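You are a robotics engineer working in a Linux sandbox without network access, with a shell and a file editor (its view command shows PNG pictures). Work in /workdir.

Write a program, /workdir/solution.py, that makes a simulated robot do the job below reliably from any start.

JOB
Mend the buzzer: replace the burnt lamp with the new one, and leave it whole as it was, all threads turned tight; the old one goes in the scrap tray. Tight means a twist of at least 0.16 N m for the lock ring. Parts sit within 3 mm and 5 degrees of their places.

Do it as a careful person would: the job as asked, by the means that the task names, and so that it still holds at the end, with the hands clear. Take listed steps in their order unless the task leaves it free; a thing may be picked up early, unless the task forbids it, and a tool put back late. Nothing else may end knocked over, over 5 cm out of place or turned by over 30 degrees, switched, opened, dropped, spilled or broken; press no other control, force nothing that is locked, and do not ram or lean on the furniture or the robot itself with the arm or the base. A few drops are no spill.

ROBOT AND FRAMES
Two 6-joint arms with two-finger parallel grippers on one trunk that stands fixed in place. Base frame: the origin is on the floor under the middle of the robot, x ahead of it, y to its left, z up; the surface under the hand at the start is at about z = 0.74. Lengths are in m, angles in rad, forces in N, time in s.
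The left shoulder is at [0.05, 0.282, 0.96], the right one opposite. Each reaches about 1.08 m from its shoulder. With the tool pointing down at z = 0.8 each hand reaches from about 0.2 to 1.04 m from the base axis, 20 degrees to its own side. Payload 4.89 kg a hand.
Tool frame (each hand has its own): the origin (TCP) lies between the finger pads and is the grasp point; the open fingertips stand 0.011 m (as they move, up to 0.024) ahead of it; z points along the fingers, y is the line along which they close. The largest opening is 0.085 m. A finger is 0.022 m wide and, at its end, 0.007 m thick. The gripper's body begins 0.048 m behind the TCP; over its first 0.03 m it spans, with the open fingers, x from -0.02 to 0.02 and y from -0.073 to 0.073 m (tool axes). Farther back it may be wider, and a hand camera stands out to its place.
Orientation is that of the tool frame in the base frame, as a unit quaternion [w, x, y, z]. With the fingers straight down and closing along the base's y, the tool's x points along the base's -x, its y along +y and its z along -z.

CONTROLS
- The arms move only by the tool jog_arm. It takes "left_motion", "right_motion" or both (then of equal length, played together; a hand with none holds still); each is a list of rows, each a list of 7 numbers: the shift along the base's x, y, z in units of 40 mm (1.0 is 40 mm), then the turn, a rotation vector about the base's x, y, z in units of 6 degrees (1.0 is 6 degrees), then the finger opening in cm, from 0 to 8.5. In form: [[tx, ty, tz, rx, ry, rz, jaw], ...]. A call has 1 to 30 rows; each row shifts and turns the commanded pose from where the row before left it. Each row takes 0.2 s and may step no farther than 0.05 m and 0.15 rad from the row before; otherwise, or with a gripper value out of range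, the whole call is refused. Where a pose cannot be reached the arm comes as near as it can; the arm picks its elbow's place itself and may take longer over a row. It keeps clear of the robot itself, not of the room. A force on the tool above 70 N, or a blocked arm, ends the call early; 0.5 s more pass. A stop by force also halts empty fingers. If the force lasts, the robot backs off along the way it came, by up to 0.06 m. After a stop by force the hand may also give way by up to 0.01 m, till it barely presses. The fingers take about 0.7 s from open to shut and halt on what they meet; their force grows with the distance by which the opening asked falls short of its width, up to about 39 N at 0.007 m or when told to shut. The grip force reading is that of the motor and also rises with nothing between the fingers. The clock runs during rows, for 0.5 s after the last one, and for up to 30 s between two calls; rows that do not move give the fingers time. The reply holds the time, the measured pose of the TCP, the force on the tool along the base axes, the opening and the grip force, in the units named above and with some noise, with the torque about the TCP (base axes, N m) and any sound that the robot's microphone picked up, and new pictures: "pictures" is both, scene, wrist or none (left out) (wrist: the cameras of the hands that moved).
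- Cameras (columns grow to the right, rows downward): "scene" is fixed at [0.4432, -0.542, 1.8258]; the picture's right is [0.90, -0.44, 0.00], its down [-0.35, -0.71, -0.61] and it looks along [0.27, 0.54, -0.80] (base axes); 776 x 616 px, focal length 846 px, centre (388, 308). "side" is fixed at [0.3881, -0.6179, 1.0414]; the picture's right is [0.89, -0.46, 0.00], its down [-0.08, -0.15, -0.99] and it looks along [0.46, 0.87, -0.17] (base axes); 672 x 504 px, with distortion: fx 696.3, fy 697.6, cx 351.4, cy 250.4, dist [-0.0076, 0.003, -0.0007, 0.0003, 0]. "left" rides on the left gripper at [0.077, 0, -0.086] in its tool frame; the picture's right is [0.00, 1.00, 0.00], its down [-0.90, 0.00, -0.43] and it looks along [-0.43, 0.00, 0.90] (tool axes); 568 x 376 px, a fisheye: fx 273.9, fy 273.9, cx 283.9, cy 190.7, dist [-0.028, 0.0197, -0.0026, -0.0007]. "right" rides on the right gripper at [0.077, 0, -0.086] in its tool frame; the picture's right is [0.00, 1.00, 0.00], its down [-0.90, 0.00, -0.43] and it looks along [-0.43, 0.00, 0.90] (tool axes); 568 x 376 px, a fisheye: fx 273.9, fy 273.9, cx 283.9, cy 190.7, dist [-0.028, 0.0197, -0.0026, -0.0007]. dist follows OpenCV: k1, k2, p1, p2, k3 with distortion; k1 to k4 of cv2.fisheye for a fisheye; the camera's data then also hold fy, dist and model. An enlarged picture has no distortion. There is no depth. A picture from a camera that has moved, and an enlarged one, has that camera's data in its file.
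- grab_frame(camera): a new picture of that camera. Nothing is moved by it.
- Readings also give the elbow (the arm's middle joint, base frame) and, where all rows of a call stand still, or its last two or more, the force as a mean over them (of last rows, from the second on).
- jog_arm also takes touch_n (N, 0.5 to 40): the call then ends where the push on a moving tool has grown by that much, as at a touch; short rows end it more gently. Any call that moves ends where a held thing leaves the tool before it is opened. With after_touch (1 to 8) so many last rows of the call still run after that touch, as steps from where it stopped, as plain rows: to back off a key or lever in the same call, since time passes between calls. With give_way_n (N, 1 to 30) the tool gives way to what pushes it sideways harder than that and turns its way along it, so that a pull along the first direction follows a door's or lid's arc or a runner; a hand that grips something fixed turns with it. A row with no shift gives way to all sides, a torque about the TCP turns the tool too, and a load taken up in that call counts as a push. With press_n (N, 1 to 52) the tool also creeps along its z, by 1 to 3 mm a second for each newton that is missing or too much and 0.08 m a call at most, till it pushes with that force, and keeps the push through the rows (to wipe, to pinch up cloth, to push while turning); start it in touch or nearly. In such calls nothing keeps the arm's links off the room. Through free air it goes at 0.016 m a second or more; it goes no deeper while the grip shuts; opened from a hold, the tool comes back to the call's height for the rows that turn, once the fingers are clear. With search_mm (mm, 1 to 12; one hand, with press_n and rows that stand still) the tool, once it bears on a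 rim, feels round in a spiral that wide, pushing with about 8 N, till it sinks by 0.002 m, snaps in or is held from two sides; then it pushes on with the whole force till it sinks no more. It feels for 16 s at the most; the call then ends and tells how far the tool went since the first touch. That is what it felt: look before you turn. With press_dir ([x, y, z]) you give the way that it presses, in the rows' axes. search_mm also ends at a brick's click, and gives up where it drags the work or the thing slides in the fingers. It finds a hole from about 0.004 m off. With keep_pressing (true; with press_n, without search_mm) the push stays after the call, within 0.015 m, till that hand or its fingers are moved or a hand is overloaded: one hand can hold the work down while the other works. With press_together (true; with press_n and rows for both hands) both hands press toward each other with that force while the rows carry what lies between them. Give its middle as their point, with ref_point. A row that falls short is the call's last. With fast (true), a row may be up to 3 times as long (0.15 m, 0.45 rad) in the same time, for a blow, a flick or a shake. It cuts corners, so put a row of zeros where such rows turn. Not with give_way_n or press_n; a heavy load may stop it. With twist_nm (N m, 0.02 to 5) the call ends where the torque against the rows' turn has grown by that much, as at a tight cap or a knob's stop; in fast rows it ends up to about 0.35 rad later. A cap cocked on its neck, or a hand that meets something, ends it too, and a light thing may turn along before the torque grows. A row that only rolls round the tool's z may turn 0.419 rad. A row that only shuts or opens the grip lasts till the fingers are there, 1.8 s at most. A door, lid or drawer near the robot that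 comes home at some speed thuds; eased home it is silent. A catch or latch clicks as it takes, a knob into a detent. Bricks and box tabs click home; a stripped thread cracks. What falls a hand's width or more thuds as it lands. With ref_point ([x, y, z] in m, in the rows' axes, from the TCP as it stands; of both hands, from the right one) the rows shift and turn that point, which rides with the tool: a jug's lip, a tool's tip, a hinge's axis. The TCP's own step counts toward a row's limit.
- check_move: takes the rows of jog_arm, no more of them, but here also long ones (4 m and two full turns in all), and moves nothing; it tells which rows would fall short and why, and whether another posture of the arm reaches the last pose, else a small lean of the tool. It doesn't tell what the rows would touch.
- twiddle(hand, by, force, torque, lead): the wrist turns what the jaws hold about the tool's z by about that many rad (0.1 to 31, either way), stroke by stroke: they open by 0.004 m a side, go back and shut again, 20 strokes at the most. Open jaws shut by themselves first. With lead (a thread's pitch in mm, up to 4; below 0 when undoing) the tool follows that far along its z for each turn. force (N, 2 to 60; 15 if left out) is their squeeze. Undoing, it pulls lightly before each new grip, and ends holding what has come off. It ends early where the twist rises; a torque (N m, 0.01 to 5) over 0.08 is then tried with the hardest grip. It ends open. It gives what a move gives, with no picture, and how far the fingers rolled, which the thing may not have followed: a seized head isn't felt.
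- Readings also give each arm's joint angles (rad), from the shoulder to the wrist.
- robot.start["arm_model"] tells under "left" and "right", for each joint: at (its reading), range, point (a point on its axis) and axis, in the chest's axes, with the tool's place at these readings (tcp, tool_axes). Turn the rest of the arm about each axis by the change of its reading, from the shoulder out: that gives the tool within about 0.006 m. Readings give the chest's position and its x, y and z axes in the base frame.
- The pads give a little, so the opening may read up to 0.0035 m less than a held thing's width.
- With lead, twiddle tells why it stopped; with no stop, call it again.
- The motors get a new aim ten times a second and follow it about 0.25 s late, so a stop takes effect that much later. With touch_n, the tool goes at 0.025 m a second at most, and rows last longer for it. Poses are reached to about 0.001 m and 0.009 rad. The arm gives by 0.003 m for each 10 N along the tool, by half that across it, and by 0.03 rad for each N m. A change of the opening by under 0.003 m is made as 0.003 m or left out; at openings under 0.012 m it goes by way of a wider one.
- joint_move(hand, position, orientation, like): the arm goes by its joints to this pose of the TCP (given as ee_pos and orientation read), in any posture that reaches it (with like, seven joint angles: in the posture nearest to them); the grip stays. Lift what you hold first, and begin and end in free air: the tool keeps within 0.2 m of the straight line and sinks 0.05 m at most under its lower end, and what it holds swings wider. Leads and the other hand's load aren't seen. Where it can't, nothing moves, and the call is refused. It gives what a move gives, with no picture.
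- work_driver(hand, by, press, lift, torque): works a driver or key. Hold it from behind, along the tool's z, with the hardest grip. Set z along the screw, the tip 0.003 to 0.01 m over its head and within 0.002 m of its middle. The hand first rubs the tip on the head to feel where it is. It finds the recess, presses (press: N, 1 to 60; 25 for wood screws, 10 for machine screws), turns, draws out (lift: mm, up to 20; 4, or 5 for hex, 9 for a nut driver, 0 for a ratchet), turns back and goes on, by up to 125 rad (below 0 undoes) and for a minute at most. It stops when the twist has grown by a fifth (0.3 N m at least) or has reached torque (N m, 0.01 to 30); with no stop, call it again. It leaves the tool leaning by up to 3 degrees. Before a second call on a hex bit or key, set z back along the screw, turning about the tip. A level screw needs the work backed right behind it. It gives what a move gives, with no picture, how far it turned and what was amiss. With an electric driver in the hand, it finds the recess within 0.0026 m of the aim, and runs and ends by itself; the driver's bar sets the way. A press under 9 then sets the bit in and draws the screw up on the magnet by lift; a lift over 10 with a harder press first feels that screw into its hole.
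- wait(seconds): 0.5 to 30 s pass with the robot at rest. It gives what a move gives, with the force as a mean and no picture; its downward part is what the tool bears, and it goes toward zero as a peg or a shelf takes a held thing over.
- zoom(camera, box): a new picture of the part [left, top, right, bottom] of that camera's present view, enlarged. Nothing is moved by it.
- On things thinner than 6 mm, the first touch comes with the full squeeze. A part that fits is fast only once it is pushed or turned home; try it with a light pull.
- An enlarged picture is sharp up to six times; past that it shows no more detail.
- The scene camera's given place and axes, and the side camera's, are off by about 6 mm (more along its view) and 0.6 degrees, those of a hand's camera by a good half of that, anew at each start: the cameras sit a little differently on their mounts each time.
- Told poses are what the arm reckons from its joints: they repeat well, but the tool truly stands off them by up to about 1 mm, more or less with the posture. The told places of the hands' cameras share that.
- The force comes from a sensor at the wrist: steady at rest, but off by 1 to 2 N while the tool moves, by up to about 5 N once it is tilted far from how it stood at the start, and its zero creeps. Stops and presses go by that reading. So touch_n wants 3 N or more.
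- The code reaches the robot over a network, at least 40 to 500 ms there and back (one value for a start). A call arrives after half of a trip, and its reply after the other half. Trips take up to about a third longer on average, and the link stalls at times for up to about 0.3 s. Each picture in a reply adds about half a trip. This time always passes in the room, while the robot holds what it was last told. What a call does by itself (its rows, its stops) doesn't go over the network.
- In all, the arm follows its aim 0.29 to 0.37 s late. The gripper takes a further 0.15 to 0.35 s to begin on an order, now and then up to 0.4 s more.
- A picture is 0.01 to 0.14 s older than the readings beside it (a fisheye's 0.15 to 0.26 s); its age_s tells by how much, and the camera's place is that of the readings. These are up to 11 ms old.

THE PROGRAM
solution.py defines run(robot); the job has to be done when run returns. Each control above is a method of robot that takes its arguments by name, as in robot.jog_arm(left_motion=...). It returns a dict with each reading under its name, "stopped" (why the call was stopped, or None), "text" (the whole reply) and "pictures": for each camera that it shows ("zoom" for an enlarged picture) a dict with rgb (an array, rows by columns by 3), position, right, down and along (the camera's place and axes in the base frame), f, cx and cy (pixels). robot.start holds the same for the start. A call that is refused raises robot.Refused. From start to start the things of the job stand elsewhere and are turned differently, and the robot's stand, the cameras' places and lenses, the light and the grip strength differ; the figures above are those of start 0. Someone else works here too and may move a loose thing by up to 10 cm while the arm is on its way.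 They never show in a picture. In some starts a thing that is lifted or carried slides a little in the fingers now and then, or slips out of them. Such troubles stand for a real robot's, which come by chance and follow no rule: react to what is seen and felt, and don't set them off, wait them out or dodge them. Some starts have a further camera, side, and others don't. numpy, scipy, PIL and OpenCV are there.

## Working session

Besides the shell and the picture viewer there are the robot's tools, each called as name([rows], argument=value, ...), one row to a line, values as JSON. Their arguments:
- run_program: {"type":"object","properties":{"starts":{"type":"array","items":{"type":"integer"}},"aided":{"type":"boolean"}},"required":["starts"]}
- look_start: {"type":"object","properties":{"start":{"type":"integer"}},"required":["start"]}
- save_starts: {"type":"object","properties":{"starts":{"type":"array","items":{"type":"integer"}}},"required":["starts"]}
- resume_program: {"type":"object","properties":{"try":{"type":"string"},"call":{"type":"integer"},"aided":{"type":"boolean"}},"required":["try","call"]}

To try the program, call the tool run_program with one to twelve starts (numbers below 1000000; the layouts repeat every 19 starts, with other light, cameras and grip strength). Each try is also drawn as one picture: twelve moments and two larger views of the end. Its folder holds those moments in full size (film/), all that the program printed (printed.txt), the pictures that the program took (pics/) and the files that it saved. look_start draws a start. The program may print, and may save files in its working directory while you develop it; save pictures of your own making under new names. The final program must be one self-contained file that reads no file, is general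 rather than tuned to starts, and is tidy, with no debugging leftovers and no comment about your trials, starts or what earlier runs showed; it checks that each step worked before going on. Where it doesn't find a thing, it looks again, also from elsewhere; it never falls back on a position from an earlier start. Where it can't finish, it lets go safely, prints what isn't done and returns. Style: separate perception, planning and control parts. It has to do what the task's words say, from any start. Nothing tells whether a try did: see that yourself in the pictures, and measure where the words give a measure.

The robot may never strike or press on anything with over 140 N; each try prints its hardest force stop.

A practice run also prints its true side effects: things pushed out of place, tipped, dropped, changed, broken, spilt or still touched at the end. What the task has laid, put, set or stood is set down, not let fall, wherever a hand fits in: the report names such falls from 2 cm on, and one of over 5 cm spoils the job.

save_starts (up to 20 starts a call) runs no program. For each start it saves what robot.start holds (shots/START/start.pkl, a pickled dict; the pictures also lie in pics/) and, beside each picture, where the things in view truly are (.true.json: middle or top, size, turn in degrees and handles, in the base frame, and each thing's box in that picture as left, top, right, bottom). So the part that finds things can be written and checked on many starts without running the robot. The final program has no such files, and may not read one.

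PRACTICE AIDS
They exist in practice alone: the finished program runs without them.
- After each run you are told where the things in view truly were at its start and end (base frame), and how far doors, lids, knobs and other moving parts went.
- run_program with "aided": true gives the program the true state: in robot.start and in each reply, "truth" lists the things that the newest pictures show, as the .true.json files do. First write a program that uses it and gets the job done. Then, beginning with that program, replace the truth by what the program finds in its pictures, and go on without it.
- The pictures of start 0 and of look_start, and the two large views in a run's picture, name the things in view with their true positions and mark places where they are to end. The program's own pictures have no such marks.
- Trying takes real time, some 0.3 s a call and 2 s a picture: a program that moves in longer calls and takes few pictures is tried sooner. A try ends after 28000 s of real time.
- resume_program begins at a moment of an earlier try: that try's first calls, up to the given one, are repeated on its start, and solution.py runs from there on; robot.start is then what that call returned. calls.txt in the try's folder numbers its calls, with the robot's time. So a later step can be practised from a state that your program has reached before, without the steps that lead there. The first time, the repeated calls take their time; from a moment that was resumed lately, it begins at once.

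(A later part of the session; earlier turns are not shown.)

View /workdir/tmp/m0.png

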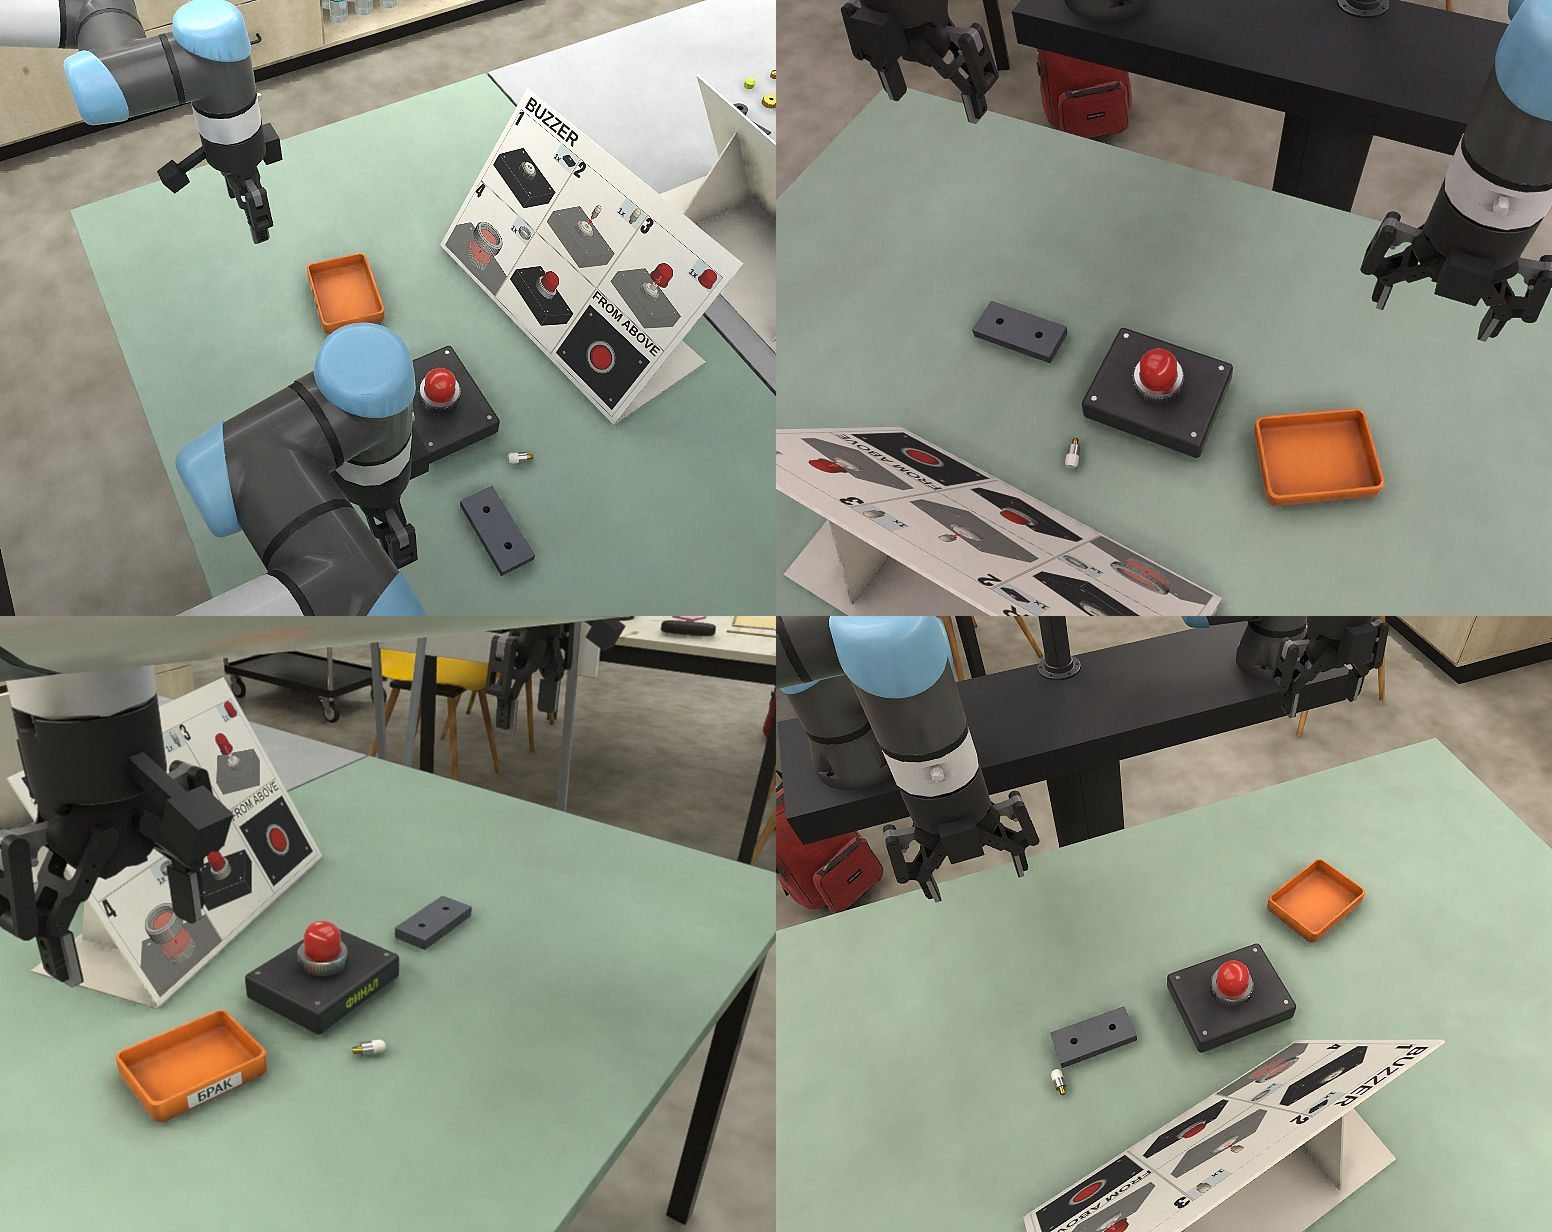

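View /workdir/tmp/m2.png

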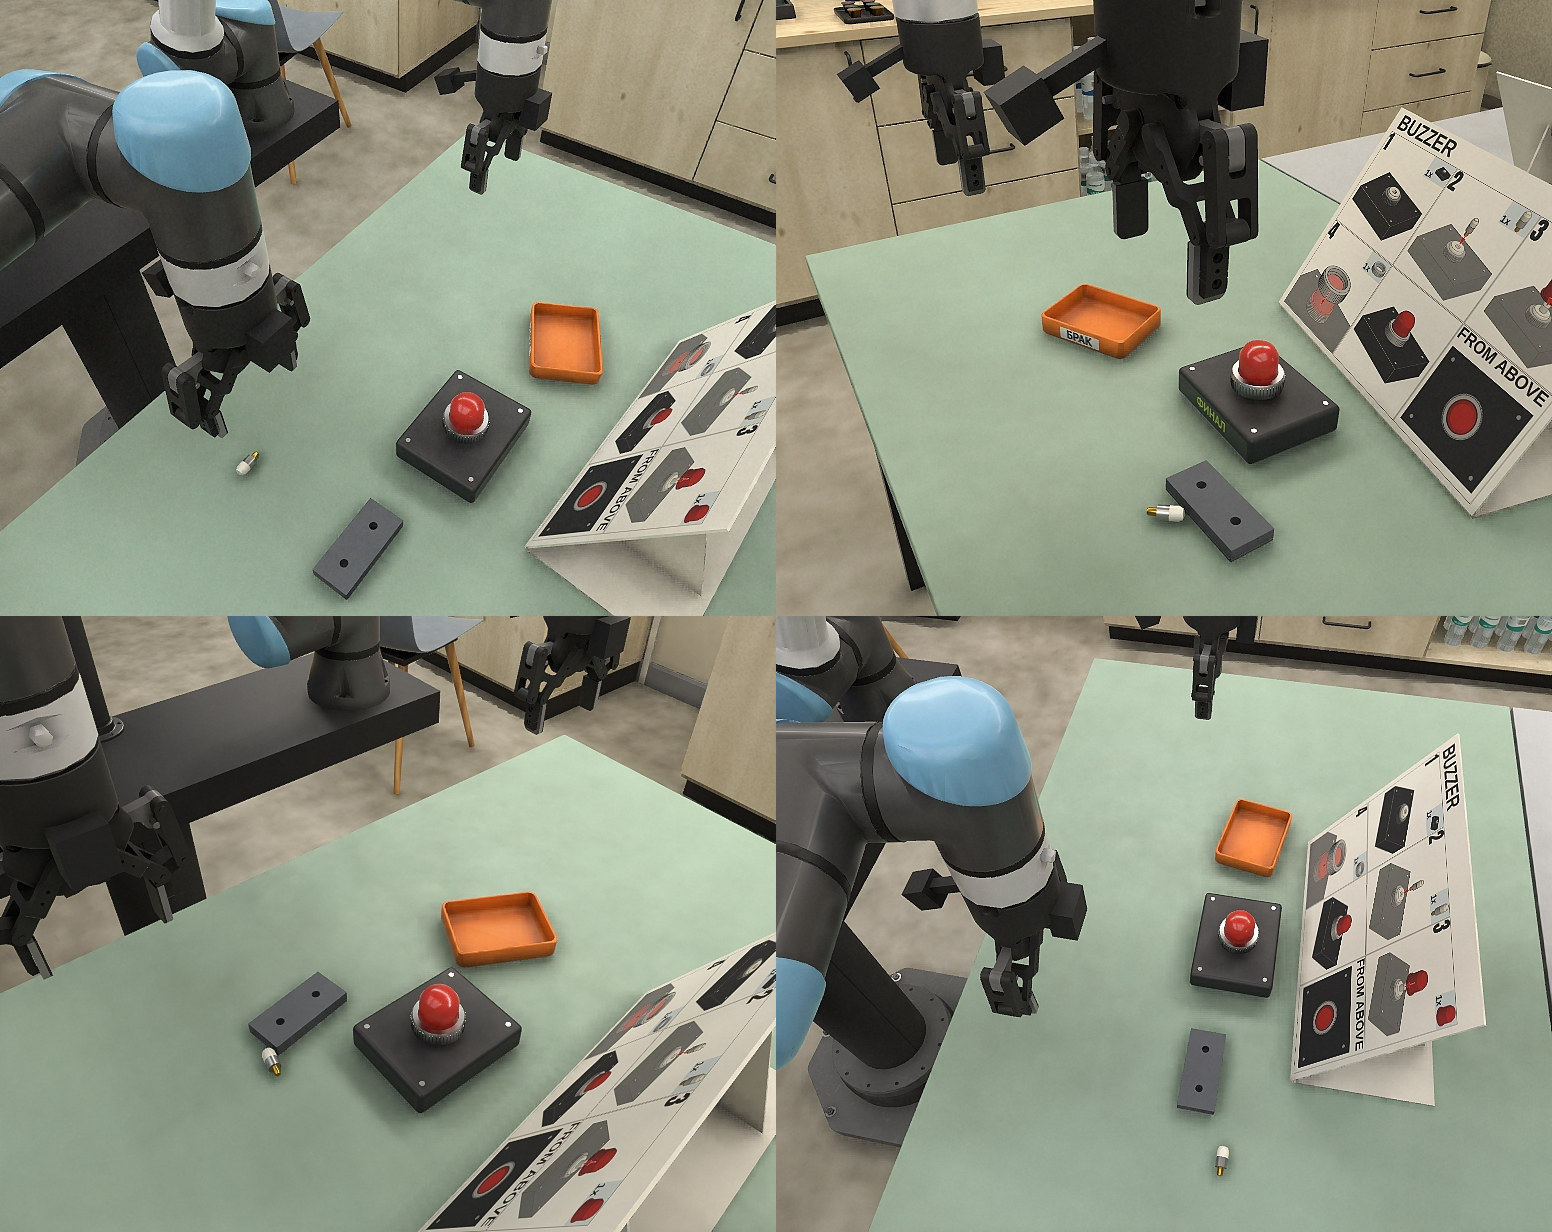

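```bash
cd /workdir && python3 -c "
import pickle
from PIL import Image
idx=[4,5,6,7,12,13,14,15,16,17,18]
M=Image.new('RGB',(4*480,3*381))
for j,i in enumerate(idx):
    im=Image.fromarray(pickle.load(open(f'shots/{i}/start.pkl','rb'))['pictures']['scene']['rgb']).resize((480,381),Image.LANCZOS)
    M.paste(im,((j%4)*480,(j//4)*381))
M.save('tmp/m5.png')
"
cat > solution.py <<'E'
import numpy as np
from PIL import Image
def run(robot):
    print(robot.start.keys())
    def z(cam,box,name):
        r=robot.zoom(camera=cam,box=box)
        p=r['pictures']['zoom']
        print(name,{k:(v if k!='rgb' else v.shape) for k,v in p.items()})
        Image.fromarray(p['rgb']).save(name+'.png')
        return r
    r=z('side',[400,150,672,420],'card')
    print(r['text'])
    z('side',[360,315,470,400],'dome')
    z('side',[490,405,590,480],'lamp')
    z('side',[440,170,560,260],'c1')
    z('side',[510,170,630,270],'c2')
    z('side',[580,180,672,280],'c3')
    z('side',[400,250,520,350],'c4')
    z('scene',[460,420,590,580],'hold')
E
```

```text
(no output)
```

View /workdir/tmp/m5.png

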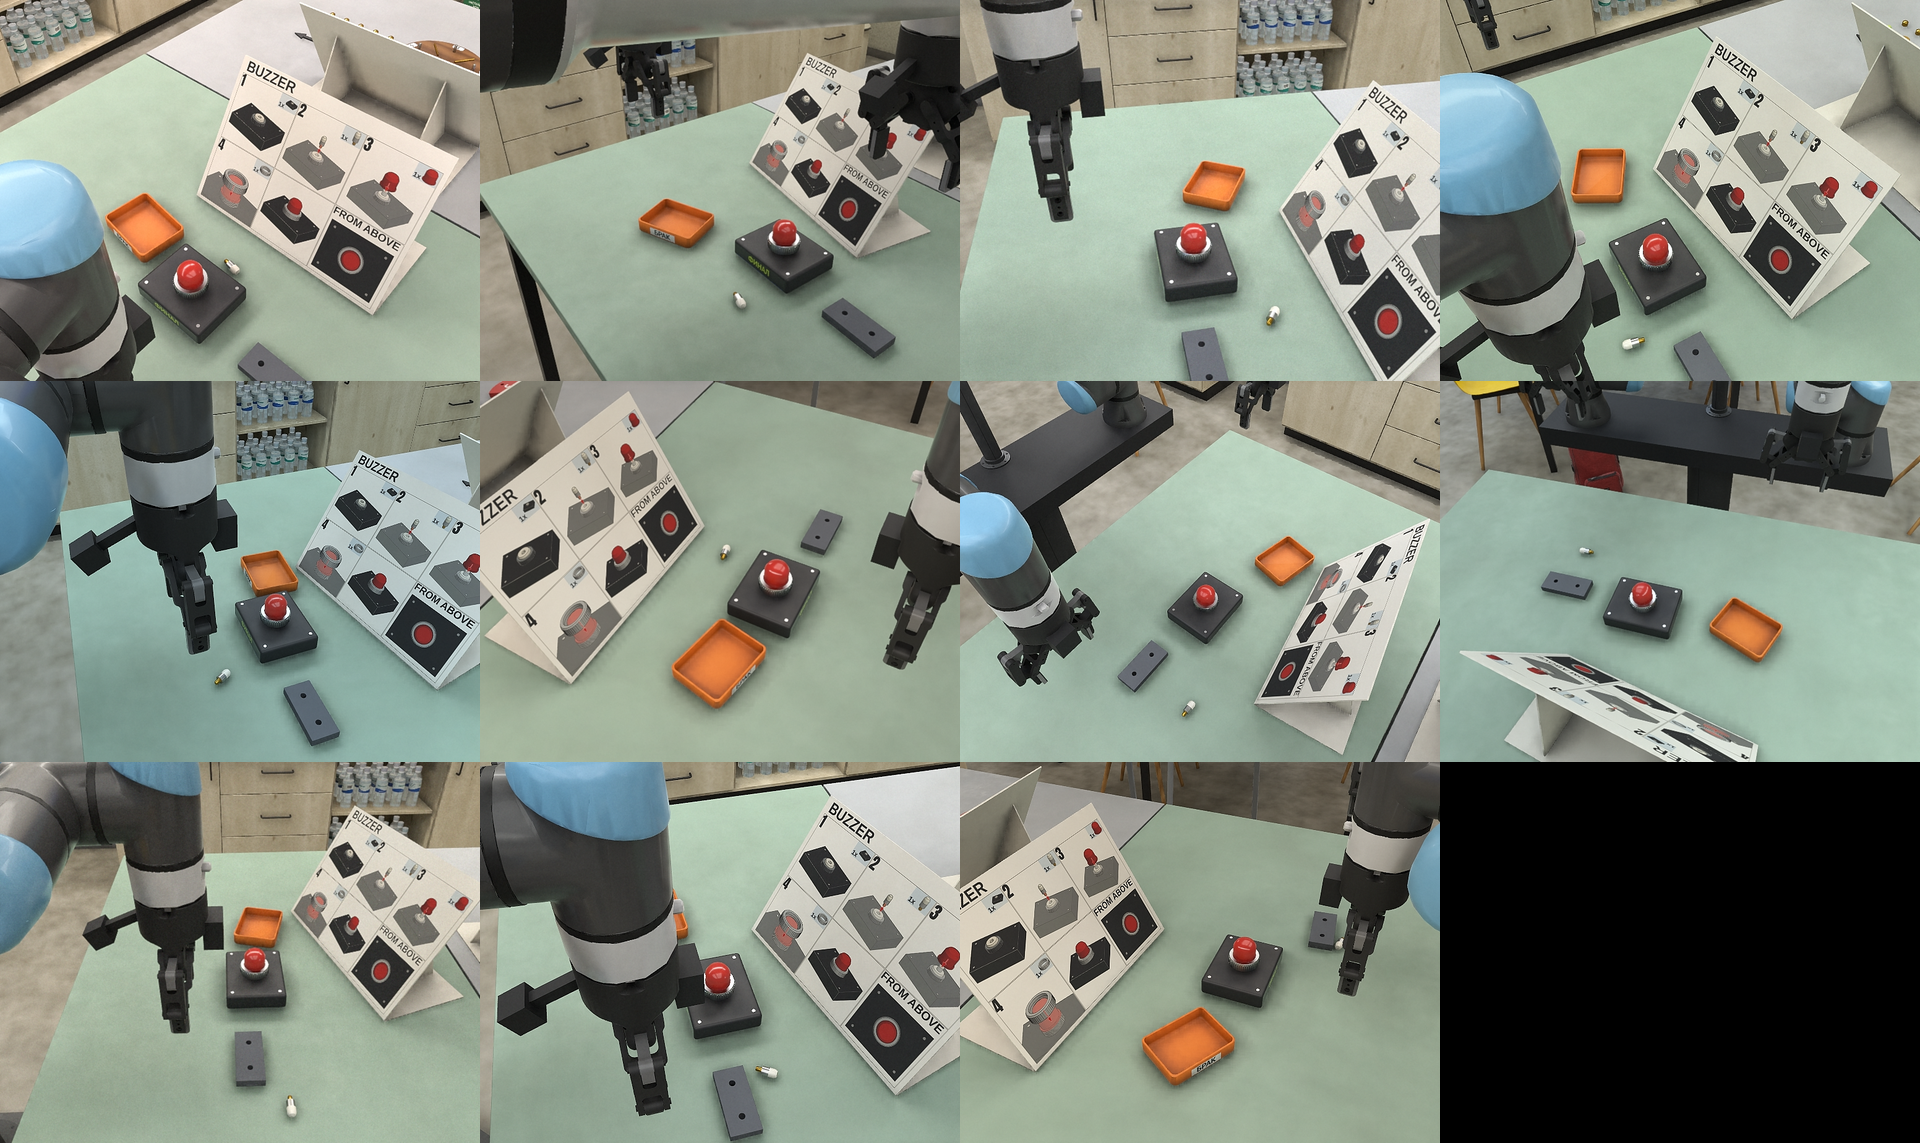

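run_program(starts=[0], aided=true)

```text
start 0: the program ran to its end; ended at 3 s after 8 calls; force stops 0; side effects: none; picture: runs/002_start0/film.png
truly, at the start (base frame, m): red dome middle [0.785, 0.0, 0.811], turned -90.0 degrees; new lamp middle [0.849, -0.123, 0.747], turned -22.0 degrees; lock ring middle [0.785, 0.0, 0.79], turned -90.0 degrees; buzz scrap top [0.75, 0.25, 0.744], turned -101.0 degrees; scrap tray middle [0.75, 0.25, 0.754], turned -101.0 degrees; lamp holder middle [0.765, -0.2, 0.748], turned -90.0 degrees; buzzer base middle [0.785, 0.0, 0.768], turned -90.0 degrees
truly, at the end (base frame, m): red dome middle [0.785, 0.0, 0.811], turned -90.0 degrees; new lamp middle [0.849, -0.123, 0.747], turned -22.0 degrees; lock ring middle [0.785, 0.0, 0.79], turned -90.0 degrees; buzz scrap top [0.75, 0.25, 0.744], turned -101.0 degrees; scrap tray middle [0.75, 0.25, 0.754], turned -101.0 degrees; lamp holder middle [0.765, -0.2, 0.748], turned -90.0 degrees; buzzer base middle [0.785, 0.0, 0.768], turned -90.0 degrees
rientation', 'left_force', 'left_torque', 'left_gripper_width', 'left_grasp_force', 'left_joint angles', 'left_elbow', 'right_ee_pos', 'right_orientation', 'right_force', 'right_torque', 'right_gripper_width', 'right_grasp_force', 'right_joint angles', 'right_elbow', 'chest position', 'chest axes', 'truth', 'pictures', 'arm_model'])
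card {'position': array([ 0.3881, -0.6179,  1.0414]), 'right': array([ 0.8855, -0.4646,  0.    ]), 'down': array([-0.0779, -0.1484, -0.9858]), 'along': array([ 0.458 ,  0.873 , -0.1676]), 'f': 1304.0, 'cx': 9.6, 'cy': 187.6, 'age_s': 0.035, 'rgb': (506, 672, 3)}
1.87 times; it has an f, cx and cy of its own
dome {'position': array([ 0.3881, -0.6179,  1.0414]), 'right': array([ 0.8855, -0.4646,  0.    ]), 'down': array([-0.0779, -0.1484, -0.9858]), 'along': array([ 0.458 ,  0.873 , -0.1676]), 'f': 4143.3, 'cx': -42.7, 'cy': -383.9, 'age_s': 0.038, 'rgb': (506, 672, 3)}
lamp {'position': array([ 0.3881, -0.6179,  1.0414]), 'right': array([ 0.8855, -0.4646,  0.    ]), 'down': array([-0.0779, -0.1484, -0.9858]), 'along': array([ 0.458 ,  0.873 , -0.1676]), 'f': 4665.4, 'cx': -929.4, 'cy': -1034.6, 'age_s': 0.039, 'rgb': (506, 672, 3)}
c1 {'position': array([ 0.3881, -0.6179,  1.0414]), 'right': array([ 0.8855, -0.4646,  0.    ]), 'down': array([-0.0779, -0.1484, -0.9858]), 'along': array([ 0.458 ,  0.873 , -0.1676]), 'f': 3896.6, 'cx': -495.9, 'cy': 450.4, 'age_s': 0.049, 'rgb': (506, 672, 3)}
c2 {'position': array([ 0.3881, -0.6179,  1.0414]), 'right': array([ 0.8855, -0.4646,  0.    ]), 'down': array([-0.0779, -0.1484, -0.9858]), 'along': array([ 0.458 ,  0.873 , -0.1676]), 'f': 3525.0, 'cx': -771.5, 'cy': 406.1, 'age_s': 0.049, 'rgb': (506, 672, 3)}
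c3 {'position': array([ 0.3881, -0.6179,  1.0414]), 'right': array([ 0.8855, -0.4646,  0.    ]), 'down': array([-0.0779, -0.1484, -0.9858]), 'along': array([ 0.458 ,  0.873 , -0.1676]), 'f': 3522.0, 'cx': -1054.4, 'cy': 355.2, 'age_s': 0.039, 'rgb': (506, 672, 3)}
c4 {'position': array([ 0.3881, -0.6179,  1.0414]), 'right': array([ 0.8855, -0.4646,  0.    ]), 'down': array([-0.0779, -0.1484, -0.9858]), 'along': array([ 0.458 ,  0.873 , -0.1676]), 'f': 3522.0, 'cx': -213.5, 'cy': 2.1, 'age_s': 0.039, 'rgb': (506, 672, 3)}
hold {'position': array([ 0.4432, -0.542 ,  1.8258]), 'right': array([ 0.8982, -0.4397,  0.    ]), 'down': array([-0.3498, -0.7147, -0.6057]), 'along': array([ 0.2663,  0.544 , -0.7957]), 'f': 3258.0, 'cx': -139.5, 'cy': -431.2, 'age_s': 0.032, 'rgb': (616, 776, 3)}
```

```bash
cd /workdir && ls -R runs | head -50; python3 -c "
from PIL import Image
import glob
d='runs/002_start0/'
fs=[glob.glob(d+'**/'+n+'.png',recursive=True)[0] for n in ['dome','lamp','c1','c2','c3','c4']]
M=Image.new('RGB',(672*3,506*2))
for j,f in enumerate(fs): M.paste(Image.open(f),((j%3)*672,(j//3)*506))
M.save('tmp/a.png')
"
```

```text
runs:
002_start0

runs/002_start0:
c1.png
c2.png
c3.png
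c4.png
calls.txt
card.png
dome.png
film
film.png
hold.png
lamp.png
pics
printed.txt
solution.py

runs/002_start0/film:
00_0s.png
01_0s.png
02_0s.png
03_0s.png
04_0s.png
05_0s.png
06_3s.png
07_3s.png
08_3s.png
09_3s.png
10_3s.png
11_3s.png

runs/002_start0/pics:
000_left.json
000_left.png
000_right.json
000_right.png
000_scene.json
000_scene.png
000_side.json
000_side.png
001_zoom.json
001_zoom.png
002_zoom.json
002_zoom.png
003_zoom.json
003_zoom.png
004_zoom.json
004_zoom.png
```

View /workdir/tmp/a.png

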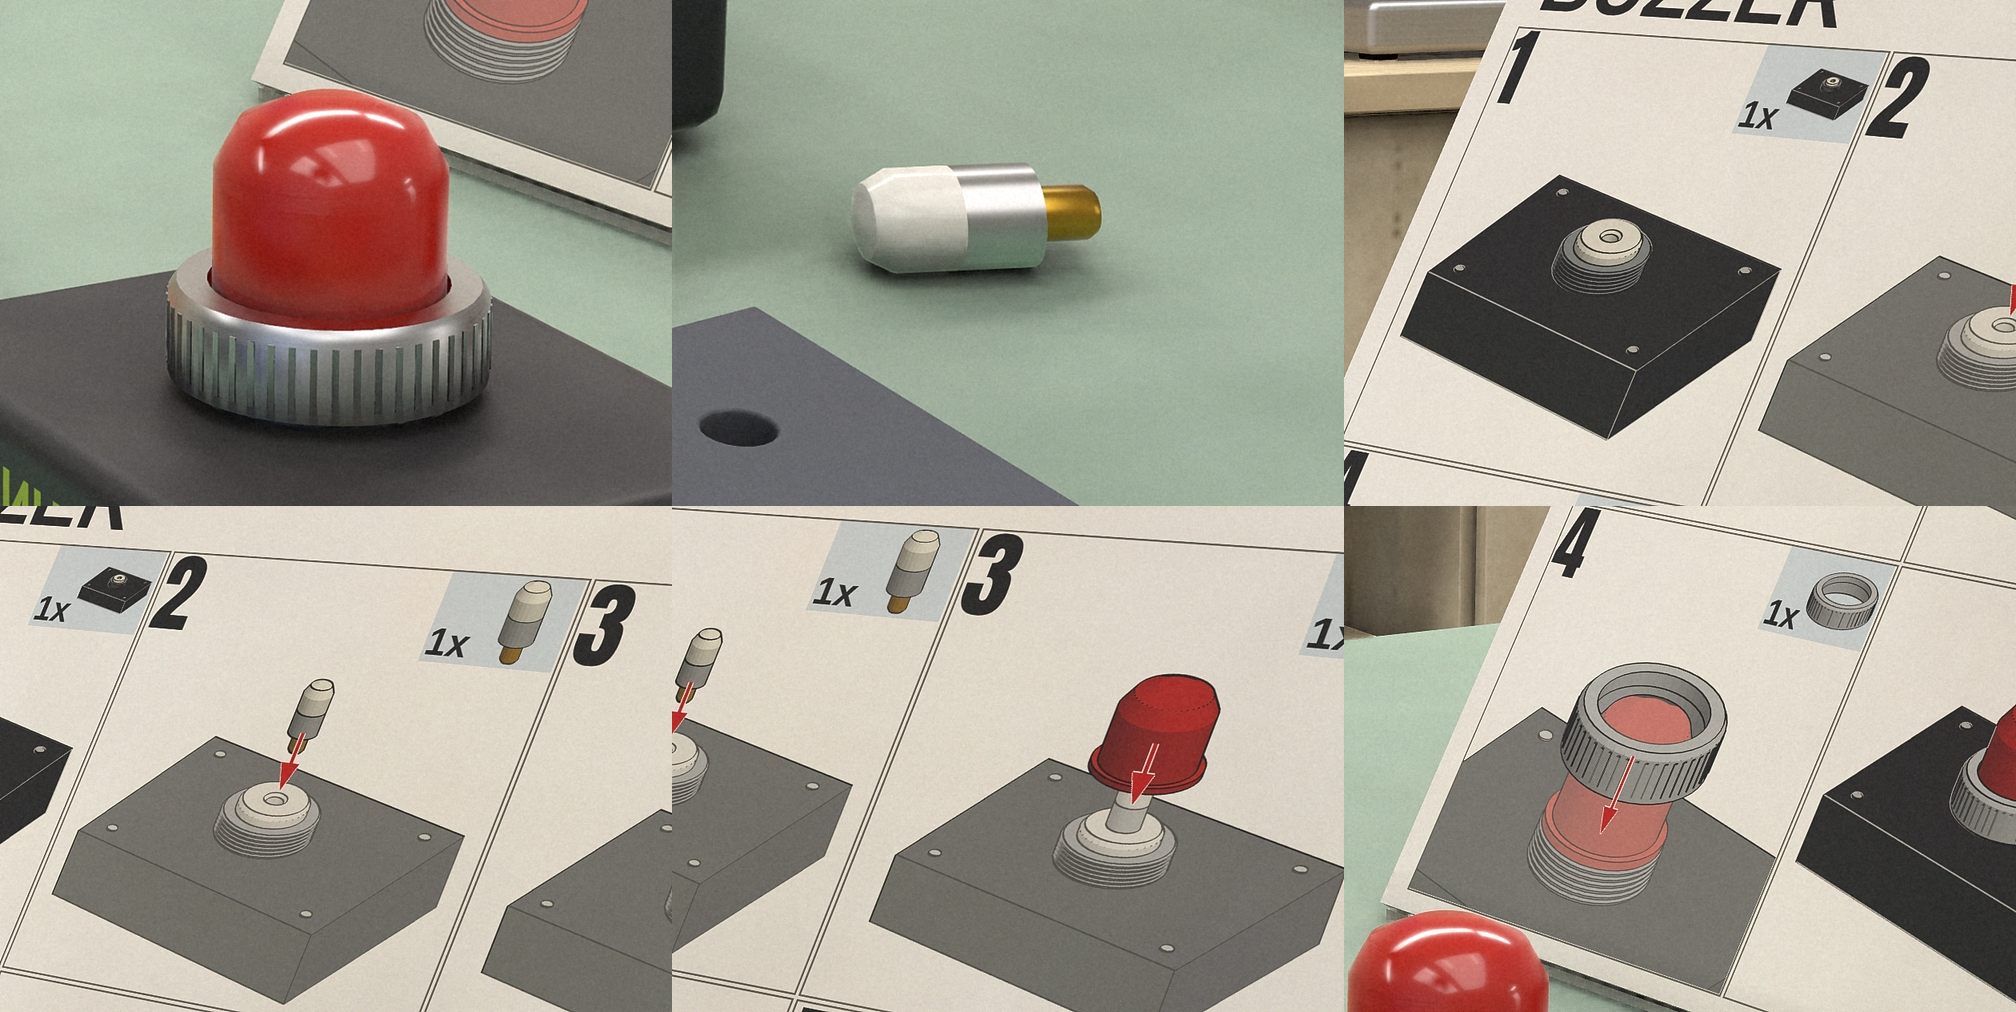

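```bash
mkdir -p /workdir/dev && cd /workdir && cat > dev/lib0.py <<'E'
import numpy as np, pickle
from PIL import Image
from scipy.spatial.transform import Rotation as Rot
np.set_printoptions(precision=4,suppress=True,linewidth=160)
DOWN=np.diag([-1.,1.,-1.])
def Rz(a): return Rot.from_rotvec([0,0,a]).as_matrix()
def Ry(a): return Rot.from_rotvec([0,a,0]).as_matrix()
def Rx(a): return Rot.from_rotvec([a,0,0]).as_matrix()
def q2R(q): return Rot.from_quat([q[1],q[2],q[3],q[0]]).as_matrix()
class H:
    def __init__(s,robot,name):
        s.r=robot;s.n=name;s.last=robot.start;s.jaw=8.5 if robot.start[name+'_grasp_force']<5 and robot.start[name+'_gripper_width']>0.083 else (0 if robot.start[name+'_grasp_force']>5 else robot.start[name+'_gripper_width']*100)
    @property
    def p(s): return np.array(s.last[s.n+'_ee_pos'])
    @property
    def R(s): return q2R(s.last[s.n+'_orientation'])
    def show(s,tag,r=None):
        r=r or s.last;n=s.n
        rv=Rot.from_matrix(q2R(r[n+'_orientation'])@DOWN.T).as_rotvec()
        extra=[l for l in r['text'].split('\n') if not l.startswith(('left_','right_','chest','time','truth'))]
        print(f"[{tag}] t={r['time']} p={r[n+'_ee_pos']} rv={np.degrees(rv).round(1)} F={r[n+'_force']} T={r[n+'_torque']} w={r[n+'_gripper_width']} g={r[n+'_grasp_force']} q7={r[n+'_joint angles'][-1]} stop={r['stopped']} {extra}")
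    def rows(s,rows,tag='',**kw):
        r=s.r.jog_arm(**{s.n+'_motion':[[float(x) for x in w] for w in rows]},**kw);s.last=r;s.show(tag);return r
    def go(s,p=None,R=None,jaw=None,step=0.04,astep=0.14,tag='',**kw):
        if jaw is not None: s.jaw=jaw
        d=np.zeros(3) if p is None else np.array(p)-s.p
        rv=np.zeros(3) if R is None else Rot.from_matrix(R@s.R.T).as_rotvec()
        n=int(max(1,np.ceil(np.linalg.norm(d)/step),np.ceil(np.linalg.norm(rv)/astep)))
        row=list(d/n/0.04)+list(np.degrees(rv)/n/6)+[s.jaw]
        while n>0:
            r=s.rows([row]*min(n,30),tag,**kw);n-=30
            if r['stopped']:break
        return r
    def by(s,d,**kw): return s.go(s.p+np.array(d),**kw)
    def grip(s,jaw,tag='grip',**kw):
        s.jaw=jaw;return s.rows([[0]*6+[jaw]]*2,tag,**kw)
    def tw(s,**kw):
        r=s.r.twiddle(hand=s.n,**kw);s.last=r;s.show('tw '+str(kw));return r
def snap(robot,cam,name,box=None):
    if box is None:
        r=robot.grab_frame(camera=cam);p=r['pictures'][cam]
    else:
        r=robot.zoom(camera=cam,box=[float(b) for b in box]);p=r['pictures']['zoom']
    Image.fromarray(p['rgb']).save(name+'.png');pickle.dump(p,open(name+'.pkl','wb'))
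    return r
def truth(r): return {t['name']:t for t in r.get('truth',[])}
def ptruth(r,names=None):
    for n,t in truth(r).items():
        if names is None or n in names: print('   ',n,t.get('centre'),t.get('size'),t.get('yaw'),t.get('tilt'),t.get('foot_top_z'))
E
cat > dev/e1.py <<'E'
def run(robot):
    T=truth(robot.start)
    c=np.array(T['lock ring']['centre'])
    L=H(robot,'left');h=H(robot,'right')
    L.go([0.55,0.35,1.05])
    h.go([c[0],c[1],0.90],DOWN,tag='above')
    r=snap(robot,'right','above');print(r.keys());print(r['text'])
    r=snap(robot,'right','above_z',[184,130,384,270]);print({k:v for k,v in r['pictures']['zoom'].items() if k!='rgb'})
    h.go([c[0],c[1],0.805],DOWN,tag='down',step=0.02)
    snap(robot,'side','open',[340,260,500,420])
    h.grip(5.0)
    snap(robot,'side','shut',[340,260,500,420])
    snap(robot,'right','shut_w')
    r=h.tw(by=-1.0,force=40,lead=-2)
    print(r['text']);print(r.keys())
    ptruth(snap(robot,'side','tw1',[340,260,500,420]))
    r=h.tw(by=-12.0,force=40,lead=-2)
    print(r['text'])
    ptruth(snap(robot,'side','tw2',[340,260,500,420]))
E
cat dev/lib0.py dev/e1.py > solution.py
```

```text
(no output)
```

run_program(starts=[0], aided=true)

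```text
start 0: the program ran to its end; ended at 85 s after 13 calls; force stops 0; side effects: none; picture: runs/003_start0/film.png
truly, at the start (base frame, m): red dome middle [0.785, 0.0, 0.811], turned -90.0 degrees; new lamp middle [0.849, -0.123, 0.747], turned -22.0 degrees; lock ring middle [0.785, 0.0, 0.79], turned -90.0 degrees; buzz scrap top [0.75, 0.25, 0.744], turned -101.0 degrees; scrap tray middle [0.75, 0.25, 0.754], turned -101.0 degrees; lamp holder middle [0.765, -0.2, 0.748], turned -90.0 degrees; buzzer base middle [0.785, 0.0, 0.768], turned -90.0 degrees
truly, at the end (base frame, m): red dome middle [0.785, 0.0, 0.811], turned -90.0 degrees; new lamp middle [0.849, -0.123, 0.747], turned -22.0 degrees; lock ring middle [0.785, 0.0, 0.794], turned -66.0 degrees; buzz scrap top [0.75, 0.25, 0.744], turned -101.0 degrees; buzzer base middle [0.785, 0.0, 0.768], turned -90.0 degrees; lamp holder middle [0.765, -0.2, 0.748], turned -90.0 degrees; scrap tray middle [0.75, 0.25, 0.754], turned -101.0 degrees; leaflet middle [1.064, 0.084, 0.873], turned -82.0 degrees
'left_elbow', 'right_ee_pos', 'right_orientation', 'right_force', 'right_mean force', 'right_torque', 'right_gripper_width', 'right_grasp_force', 'right_joint angles', 'right_elbow', 'chest position', 'chest axes', 'fingers rolled', 'strokes', 'truth', 'pictures'])
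    red dome [0.785, 0.0, 0.811] [0.049, 0.049, 0.042] -90.0 0 [0.79, 0.832]
    new lamp [0.849, -0.123, 0.747] [0.015, 0.015, 0.036] -22.0 90 [0.74, 0.755]
    lock ring [0.785, 0.0, 0.79] [0.06, 0.06, 0.017] -33.0 0 [0.782, 0.799]
    buzz scrap None [0.122, 0.092] -101.0 None None
    buzzer base [0.785, 0.0, 0.768] [0.15, 0.12, 0.056] -90.0 0 [0.74, 0.796]
    lamp holder [0.765, -0.2, 0.748] [0.11, 0.05, 0.016] -90.0 0 [0.74, 0.756]
    scrap tray [0.75, 0.25, 0.754] [0.13, 0.1, 0.028] -101.0 0 [0.74, 0.768]
    leaflet [1.064, 0.084, 0.873] [0.42, 0.193, 0.265] -82.0 0 [0.74, 1.005]
[tw {'by': -12.0, 'force': 40, 'lead': -2}] t=84.9 p=[0.785, -0.0006, 0.8102] rv=[-0.1 -0.7 24.2] F=[-0.1, 0.4, 0.0] T=[-0.06, -0.01, 0.0] w=0.0735 g=0.0 q7=-0.059 stop=None ['fingers rolled: -12.008', 'strokes: 6']
time: 84.9
left_ee_pos: [0.5498, 0.3498, 1.0501]
left_orientation: [0.0, 0.0, 1.0, 0.0]
left_force: [0.3, 0.0, 0.6]
left_mean force: [0.26, 0.02, 0.53]
left_torque: [0.01, 0.05, 0.01]
left_gripper_width: 0.0851
left_grasp_force: 0.0
left_joint angles: [-0.131, -0.01, 0.0, 1.82, 1.81, 1.571, -0.131]
left_elbow: [0.0569, 0.4121, 1.385]
right_ee_pos: [0.785, -0.0006, 0.8102]
right_orientation: [0.006, -0.21, 0.978, -0.001]
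right_force: [-0.1, 0.4, 0.0]
right_mean force: [0.01, 0.49, 0.01]
right_torque: [-0.06, -0.01, 0.0]
right_gripper_width: 0.0735
right_grasp_force: 0.0
right_joint angles: [0.365, 0.998, 0.0, 0.934, 1.946, 1.574, -0.059]
right_elbow: [0.3912, -0.2859, 1.1897]
chest position: [-0.0001, 0.0001, 0.96]
chest axes: [[1.0, 0.0, 0.0], [0.0, 1.0, 0.0], [0.0, 0.0, 1.0]]
fingers rolled: -12.008
strokes: 6
    red dome [0.785, 0.0, 0.811] [0.049, 0.049, 0.042] -90.0 0 [0.79, 0.832]
    new lamp [0.849, -0.123, 0.747] [0.015, 0.015, 0.036] -22.0 90 [0.74, 0.755]
    lock ring [0.785, 0.0, 0.794] [0.06, 0.06, 0.017] -66.0 0 [0.785, 0.802]
    buzz scrap None [0.122, 0.092] -101.0 None None
    buzzer base [0.785, 0.0, 0.768] [0.15, 0.12, 0.056] -90.0 0 [0.74, 0.796]
    lamp holder [0.765, -0.2, 0.748] [0.11, 0.05, 0.016] -90.0 0 [0.74, 0.756]
    scrap tray [0.75, 0.25, 0.754] [0.13, 0.1, 0.028] -101.0 0 [0.74, 0.768]
    leaflet [1.064, 0.084, 0.873] [0.42, 0.193, 0.265] -82.0 0 [0.74, 1.005]
```

```bash
cd /workdir && cat > dev/mont.py <<'E'
import sys,glob,os
from PIL import Image,ImageDraw
# usage: mont.py out cols width dir name...
out,cols,w,d=sys.argv[1],int(sys.argv[2]),int(sys.argv[3]),sys.argv[4]
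fs=[]
for n in sys.argv[5:]:
    g=sorted(glob.glob(os.path.join(d,n if n.endswith(('.png','.jpg')) else n+'.png')))
    fs+=g
ims=[Image.open(f).convert('RGB') for f in fs]
ims=[im.resize((w,int(im.size[1]*w/im.size[0])),Image.LANCZOS) for im in ims]
h=max(im.size[1] for im in ims)
M=Image.new('RGB',(cols*w,h*((len(ims)+cols-1)//cols)))
for j,(f,im) in enumerate(zip(fs,ims)):
    ImageDraw.Draw(im).text((3,3),os.path.basename(f)[:-4],fill=(255,255,0))
    M.paste(im,((j%cols)*w,(j//cols)*h))
M.save(out)
E
grep -v -E '^(left_|right_|chest|    )' runs/003_start0/printed.txt | cut -c1-420; cat runs/003_start0/calls.txt | cut -c1-200; python3 dev/mont.py tmp/a.png 3 520 runs/003_start0 above above_z shut_w open shut tw2
```

```text
[] t=1.5 p=[0.5495, 0.35, 1.0502] rv=[-0.1 -0.1  0. ] F=[0.6, 0.3, 0.7] T=[-0.01, 0.08, 0.0] w=0.0851 g=0.0 q7=-0.133 stop=None ["left joints allow a turn about the tool's z of: [2.793, -3.142]"]
[above] t=3.9 p=[0.7845, -0.0004, 0.9002] rv=[-0.1  0.1  0. ] F=[-0.2, -0.3, 0.4] T=[0.04, -0.04, 0.0] w=0.0851 g=0.0 q7=0.365 stop=None ["right joints allow a turn about the tool's z of: [2.618, -3.316]"]
dict_keys(['stopped', 'text', 'taken', 'truth', 'pictures'])
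taken
{'position': array([ 0.7085, -0.0008,  0.9857]), 'right': array([0.0008, 1.    , 0.0007]), 'down': array([ 0.9031, -0.001 ,  0.4295]), 'along': array([ 0.4295,  0.0003, -0.9031]), 'f': 716.5, 'cx': 283.5, 'cy': 256.2, 'age_s': 0.247}
[down] t=6.2 p=[0.7852, 0.0001, 0.8054] rv=[0. 0. 0.] F=[-0.3, -0.1, 0.3] T=[0.01, -0.03, 0.04] w=0.0851 g=0.1 q7=0.365 stop=None ["right joints allow a turn about the tool's z of: [2.618, -3.316]"]
[grip] t=8.2 p=[0.7854, -0.0004, 0.8054] rv=[-0.1  0.  -0.1] F=[-0.1, -2.5, 0.8] T=[-0.09, 0.0, 0.01] w=0.0597 g=32.7 q7=0.367 stop=None ["right joints allow a turn about the tool's z of: [2.618, -3.316]"]
[tw {'by': -1.0, 'force': 40, 'lead': -2}] t=15.3 p=[0.7853, -0.0002, 0.8057] rv=[-0.1  0.  57.4] F=[0.0, 0.4, 0.2] T=[-0.07, -0.01, 0.0] w=0.0735 g=0.1 q7=-0.637 stop=None ['fingers rolled: -0.995', 'strokes: 1']
time: 15.3
fingers rolled: -0.995
strokes: 1
dict_keys(['stopped', 'text', 'time', 'left_ee_pos', 'left_orientation', 'left_force', 'left_mean force', 'left_torque', 'left_gripper_width', 'left_grasp_force', 'left_joint angles', 'left_elbow', 'right_ee_pos', 'right_orientation', 'right_force', 'right_mean force', 'right_torque', 'right_gripper_width', 'right_grasp_force', 'right_joint angles', 'right_elbow', 'chest position', 'chest axes', 'fingers rolled', 'st
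[tw {'by': -12.0, 'force': 40, 'lead': -2}] t=84.9 p=[0.785, -0.0006, 0.8102] rv=[-0.1 -0.7 24.2] F=[-0.1, 0.4, 0.0] T=[-0.06, -0.01, 0.0] w=0.0735 g=0.0 q7=-0.059 stop=None ['fingers rolled: -12.008', 'strokes: 6']
time: 84.9
fingers rolled: -12.008
strokes: 6
1 1.5 s jog_arm
2 3.9 s jog_arm
3 4.0 s grab_frame
4 4.2 s zoom
5 6.2 s jog_arm
6 6.3 s zoom
7 8.2 s jog_arm
8 8.3 s zoom
9 8.6 s grab_frame
10 15.3 s twiddle
11 15.4 s zoom
12 84.9 s twiddle
13 85.0 s zoom
```

View /workdir/tmp/a.png

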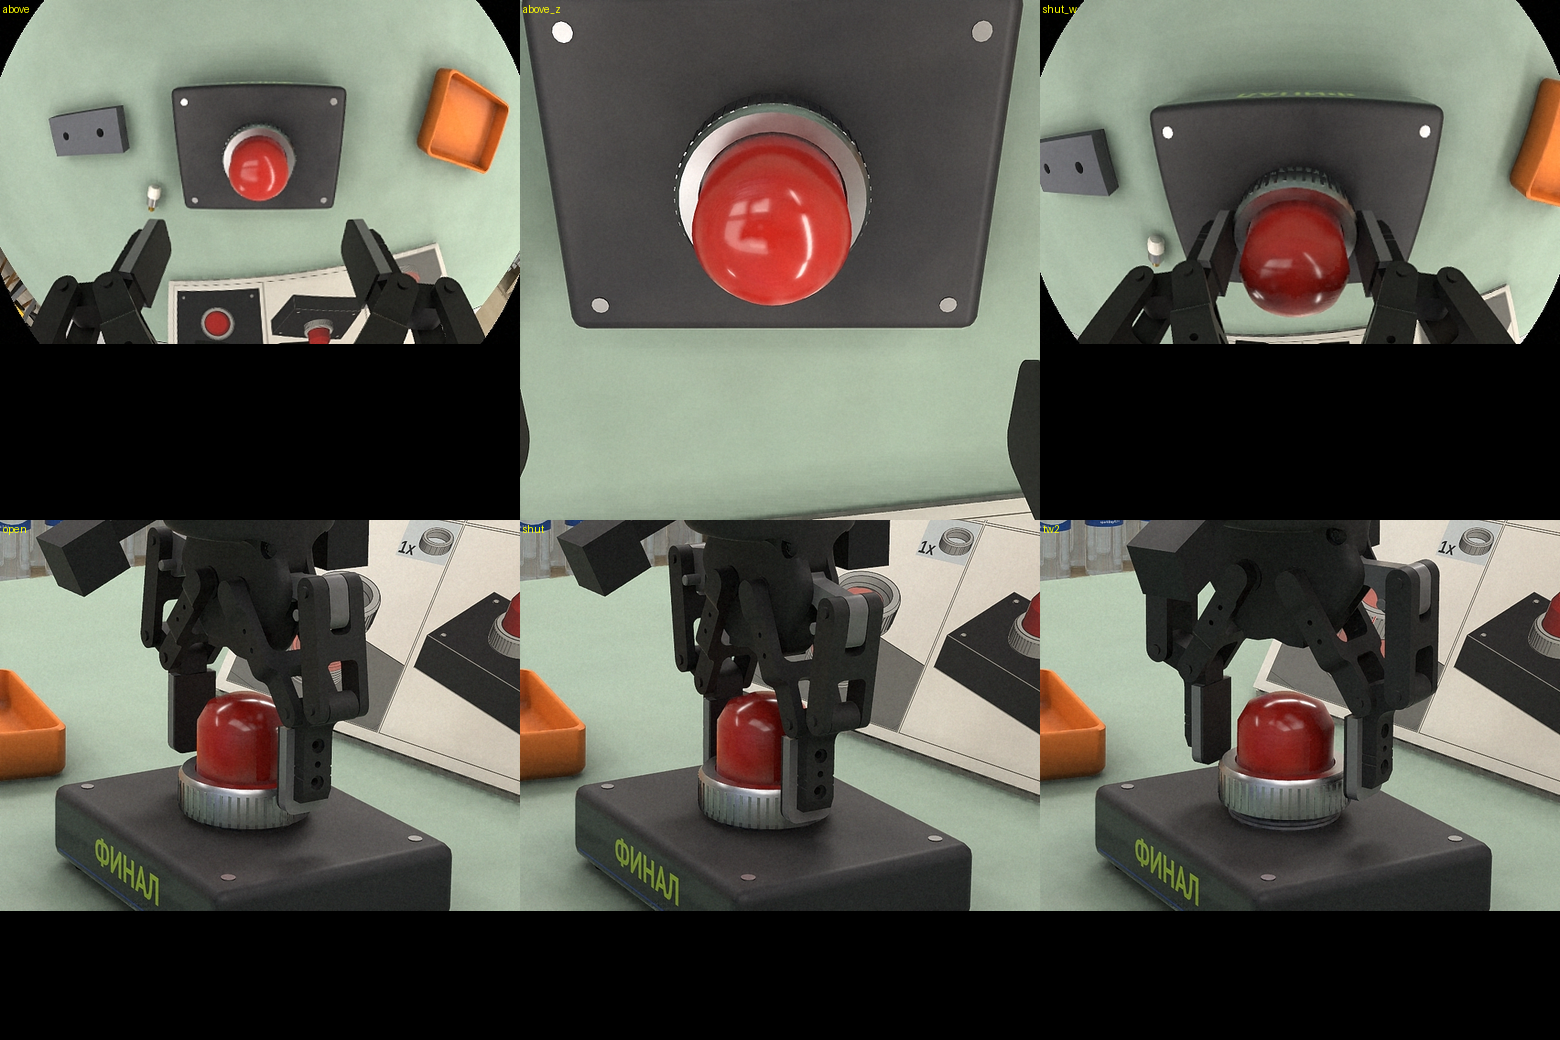

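```bash
cd /workdir && cat > dev/e2.py <<'E'
def run(robot):
    h=H(robot,'right')
    c=np.array([0.785,0,0])
    h.jaw=7.3
    for k in range(6):
        r=h.tw(by=-3.0,force=30,lead=-2)
        ptruth(snap(robot,'side',f'tw{k}',[340,260,500,420]),['lock ring','red dome'])
        if r['right_grasp_force']>5: break
    h.jaw=5.0
    h.by([0,0,0.06],step=0.01,touch_n=10,tag='lift')
    ptruth(snap(robot,'side','lift',[340,240,500,400]),['lock ring','red dome'])
    snap(robot,'right','lift_w')
E
cat dev/lib0.py dev/e2.py > solution.py; cat >> dev/lib0.py <<'E'
E
sed -i "s/s.last=robot.start;/s.last=robot.start if name+'_ee_pos' in robot.start else robot.wait(seconds=0.5);/; s/robot.start\[name+'_grasp_force'\]/s.last[name+'_grasp_force']/g; s/robot.start\[name+'_gripper_width'\]/s.last[name+'_gripper_width']/g" dev/lib0.py; cat dev/lib0.py dev/e2.py > solution.py
```

```text
(no output)
```

resume_program(try="runs/003_start0", call=12, aided=true)

```text
start 0: the program ran to its end; ended at 133 s after 7 calls; force stops 0; side effects: buzz ring is still touched; picture: runs/004_start0/film.png
truly, at the start (base frame, m): red dome middle [0.785, 0.0, 0.811], turned -90.0 degrees; new lamp middle [0.849, -0.123, 0.747], turned -22.0 degrees; lock ring middle [0.785, 0.0, 0.79], turned -90.0 degrees; buzz scrap top [0.75, 0.25, 0.744], turned -101.0 degrees; scrap tray middle [0.75, 0.25, 0.754], turned -101.0 degrees; lamp holder middle [0.765, -0.2, 0.748], turned -90.0 degrees; buzzer base middle [0.785, 0.0, 0.768], turned -90.0 degrees
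truly, at the end (base frame, m): red dome middle [0.785, 0.0, 0.811], turned -90.0 degrees; new lamp middle [0.849, -0.123, 0.747], turned -22.0 degrees; lock ring middle [0.785, 0.0, 0.861], turned -82.0 degrees; buzz scrap top [0.75, 0.25, 0.744], turned -101.0 degrees; buzzer base middle [0.785, 0.0, 0.768], turned -90.0 degrees; lamp holder middle [0.765, -0.2, 0.748], turned -90.0 degrees; scrap tray middle [0.75, 0.25, 0.754], turned -101.0 degrees; leaflet middle [1.064, 0.084, 0.873], turned -82.0 degrees
[tw {'by': -3.0, 'force': 30, 'lead': -2}] t=109.3 p=[0.7849, -0.0002, 0.8116] rv=[-0.5 -1.1 76.5] F=[-0.3, -0.1, -0.1] T=[0.02, -0.05, 0.0] w=0.0735 g=0.1 q7=-0.97 stop=None ['fingers rolled: -3.002', 'strokes: 3']
    red dome [0.785, 0.0, 0.811] [0.049, 0.049, 0.042] -90.0 0 [0.79, 0.832]
    lock ring [0.785, 0.0, 0.795] [0.06, 0.06, 0.017] 106.0 0 [0.786, 0.803]
[tw {'by': -3.0, 'force': 30, 'lead': -2}] t=128.7 p=[0.7846, -0.0004, 0.8179] rv=[ -1.   -1.6 128.6] F=[-0.2, 0.0, -0.4] T=[0.0, -0.03, -0.02] w=0.0597 g=38.3 q7=-1.881 stop=it has come off its thread and is still held ['fingers rolled: -3.002', 'strokes: 3', 'stopped: it has come off its thread and is still held']
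    red dome [0.785, 0.0, 0.811] [0.049, 0.049, 0.042] -90.0 0 [0.79, 0.832]
    lock ring [0.785, 0.0, 0.8] [0.06, 0.06, 0.017] -82.0 0 [0.792, 0.809]
[lift] t=132.1 p=[0.7845, -0.0005, 0.8782] rv=[ -1.   -1.6 128.6] F=[-0.1, 0.0, -0.8] T=[-0.02, 0.01, -0.01] w=0.0597 g=37.6 q7=-1.881 stop=None ["right joints allow a turn about the tool's z of: [4.887, -1.047]"]
    red dome [0.785, 0.0, 0.811] [0.049, 0.049, 0.042] -90.0 0 [0.79, 0.832]
    lock ring [0.785, 0.0, 0.861] [0.06, 0.06, 0.017] -82.0 0 [0.852, 0.869]
```

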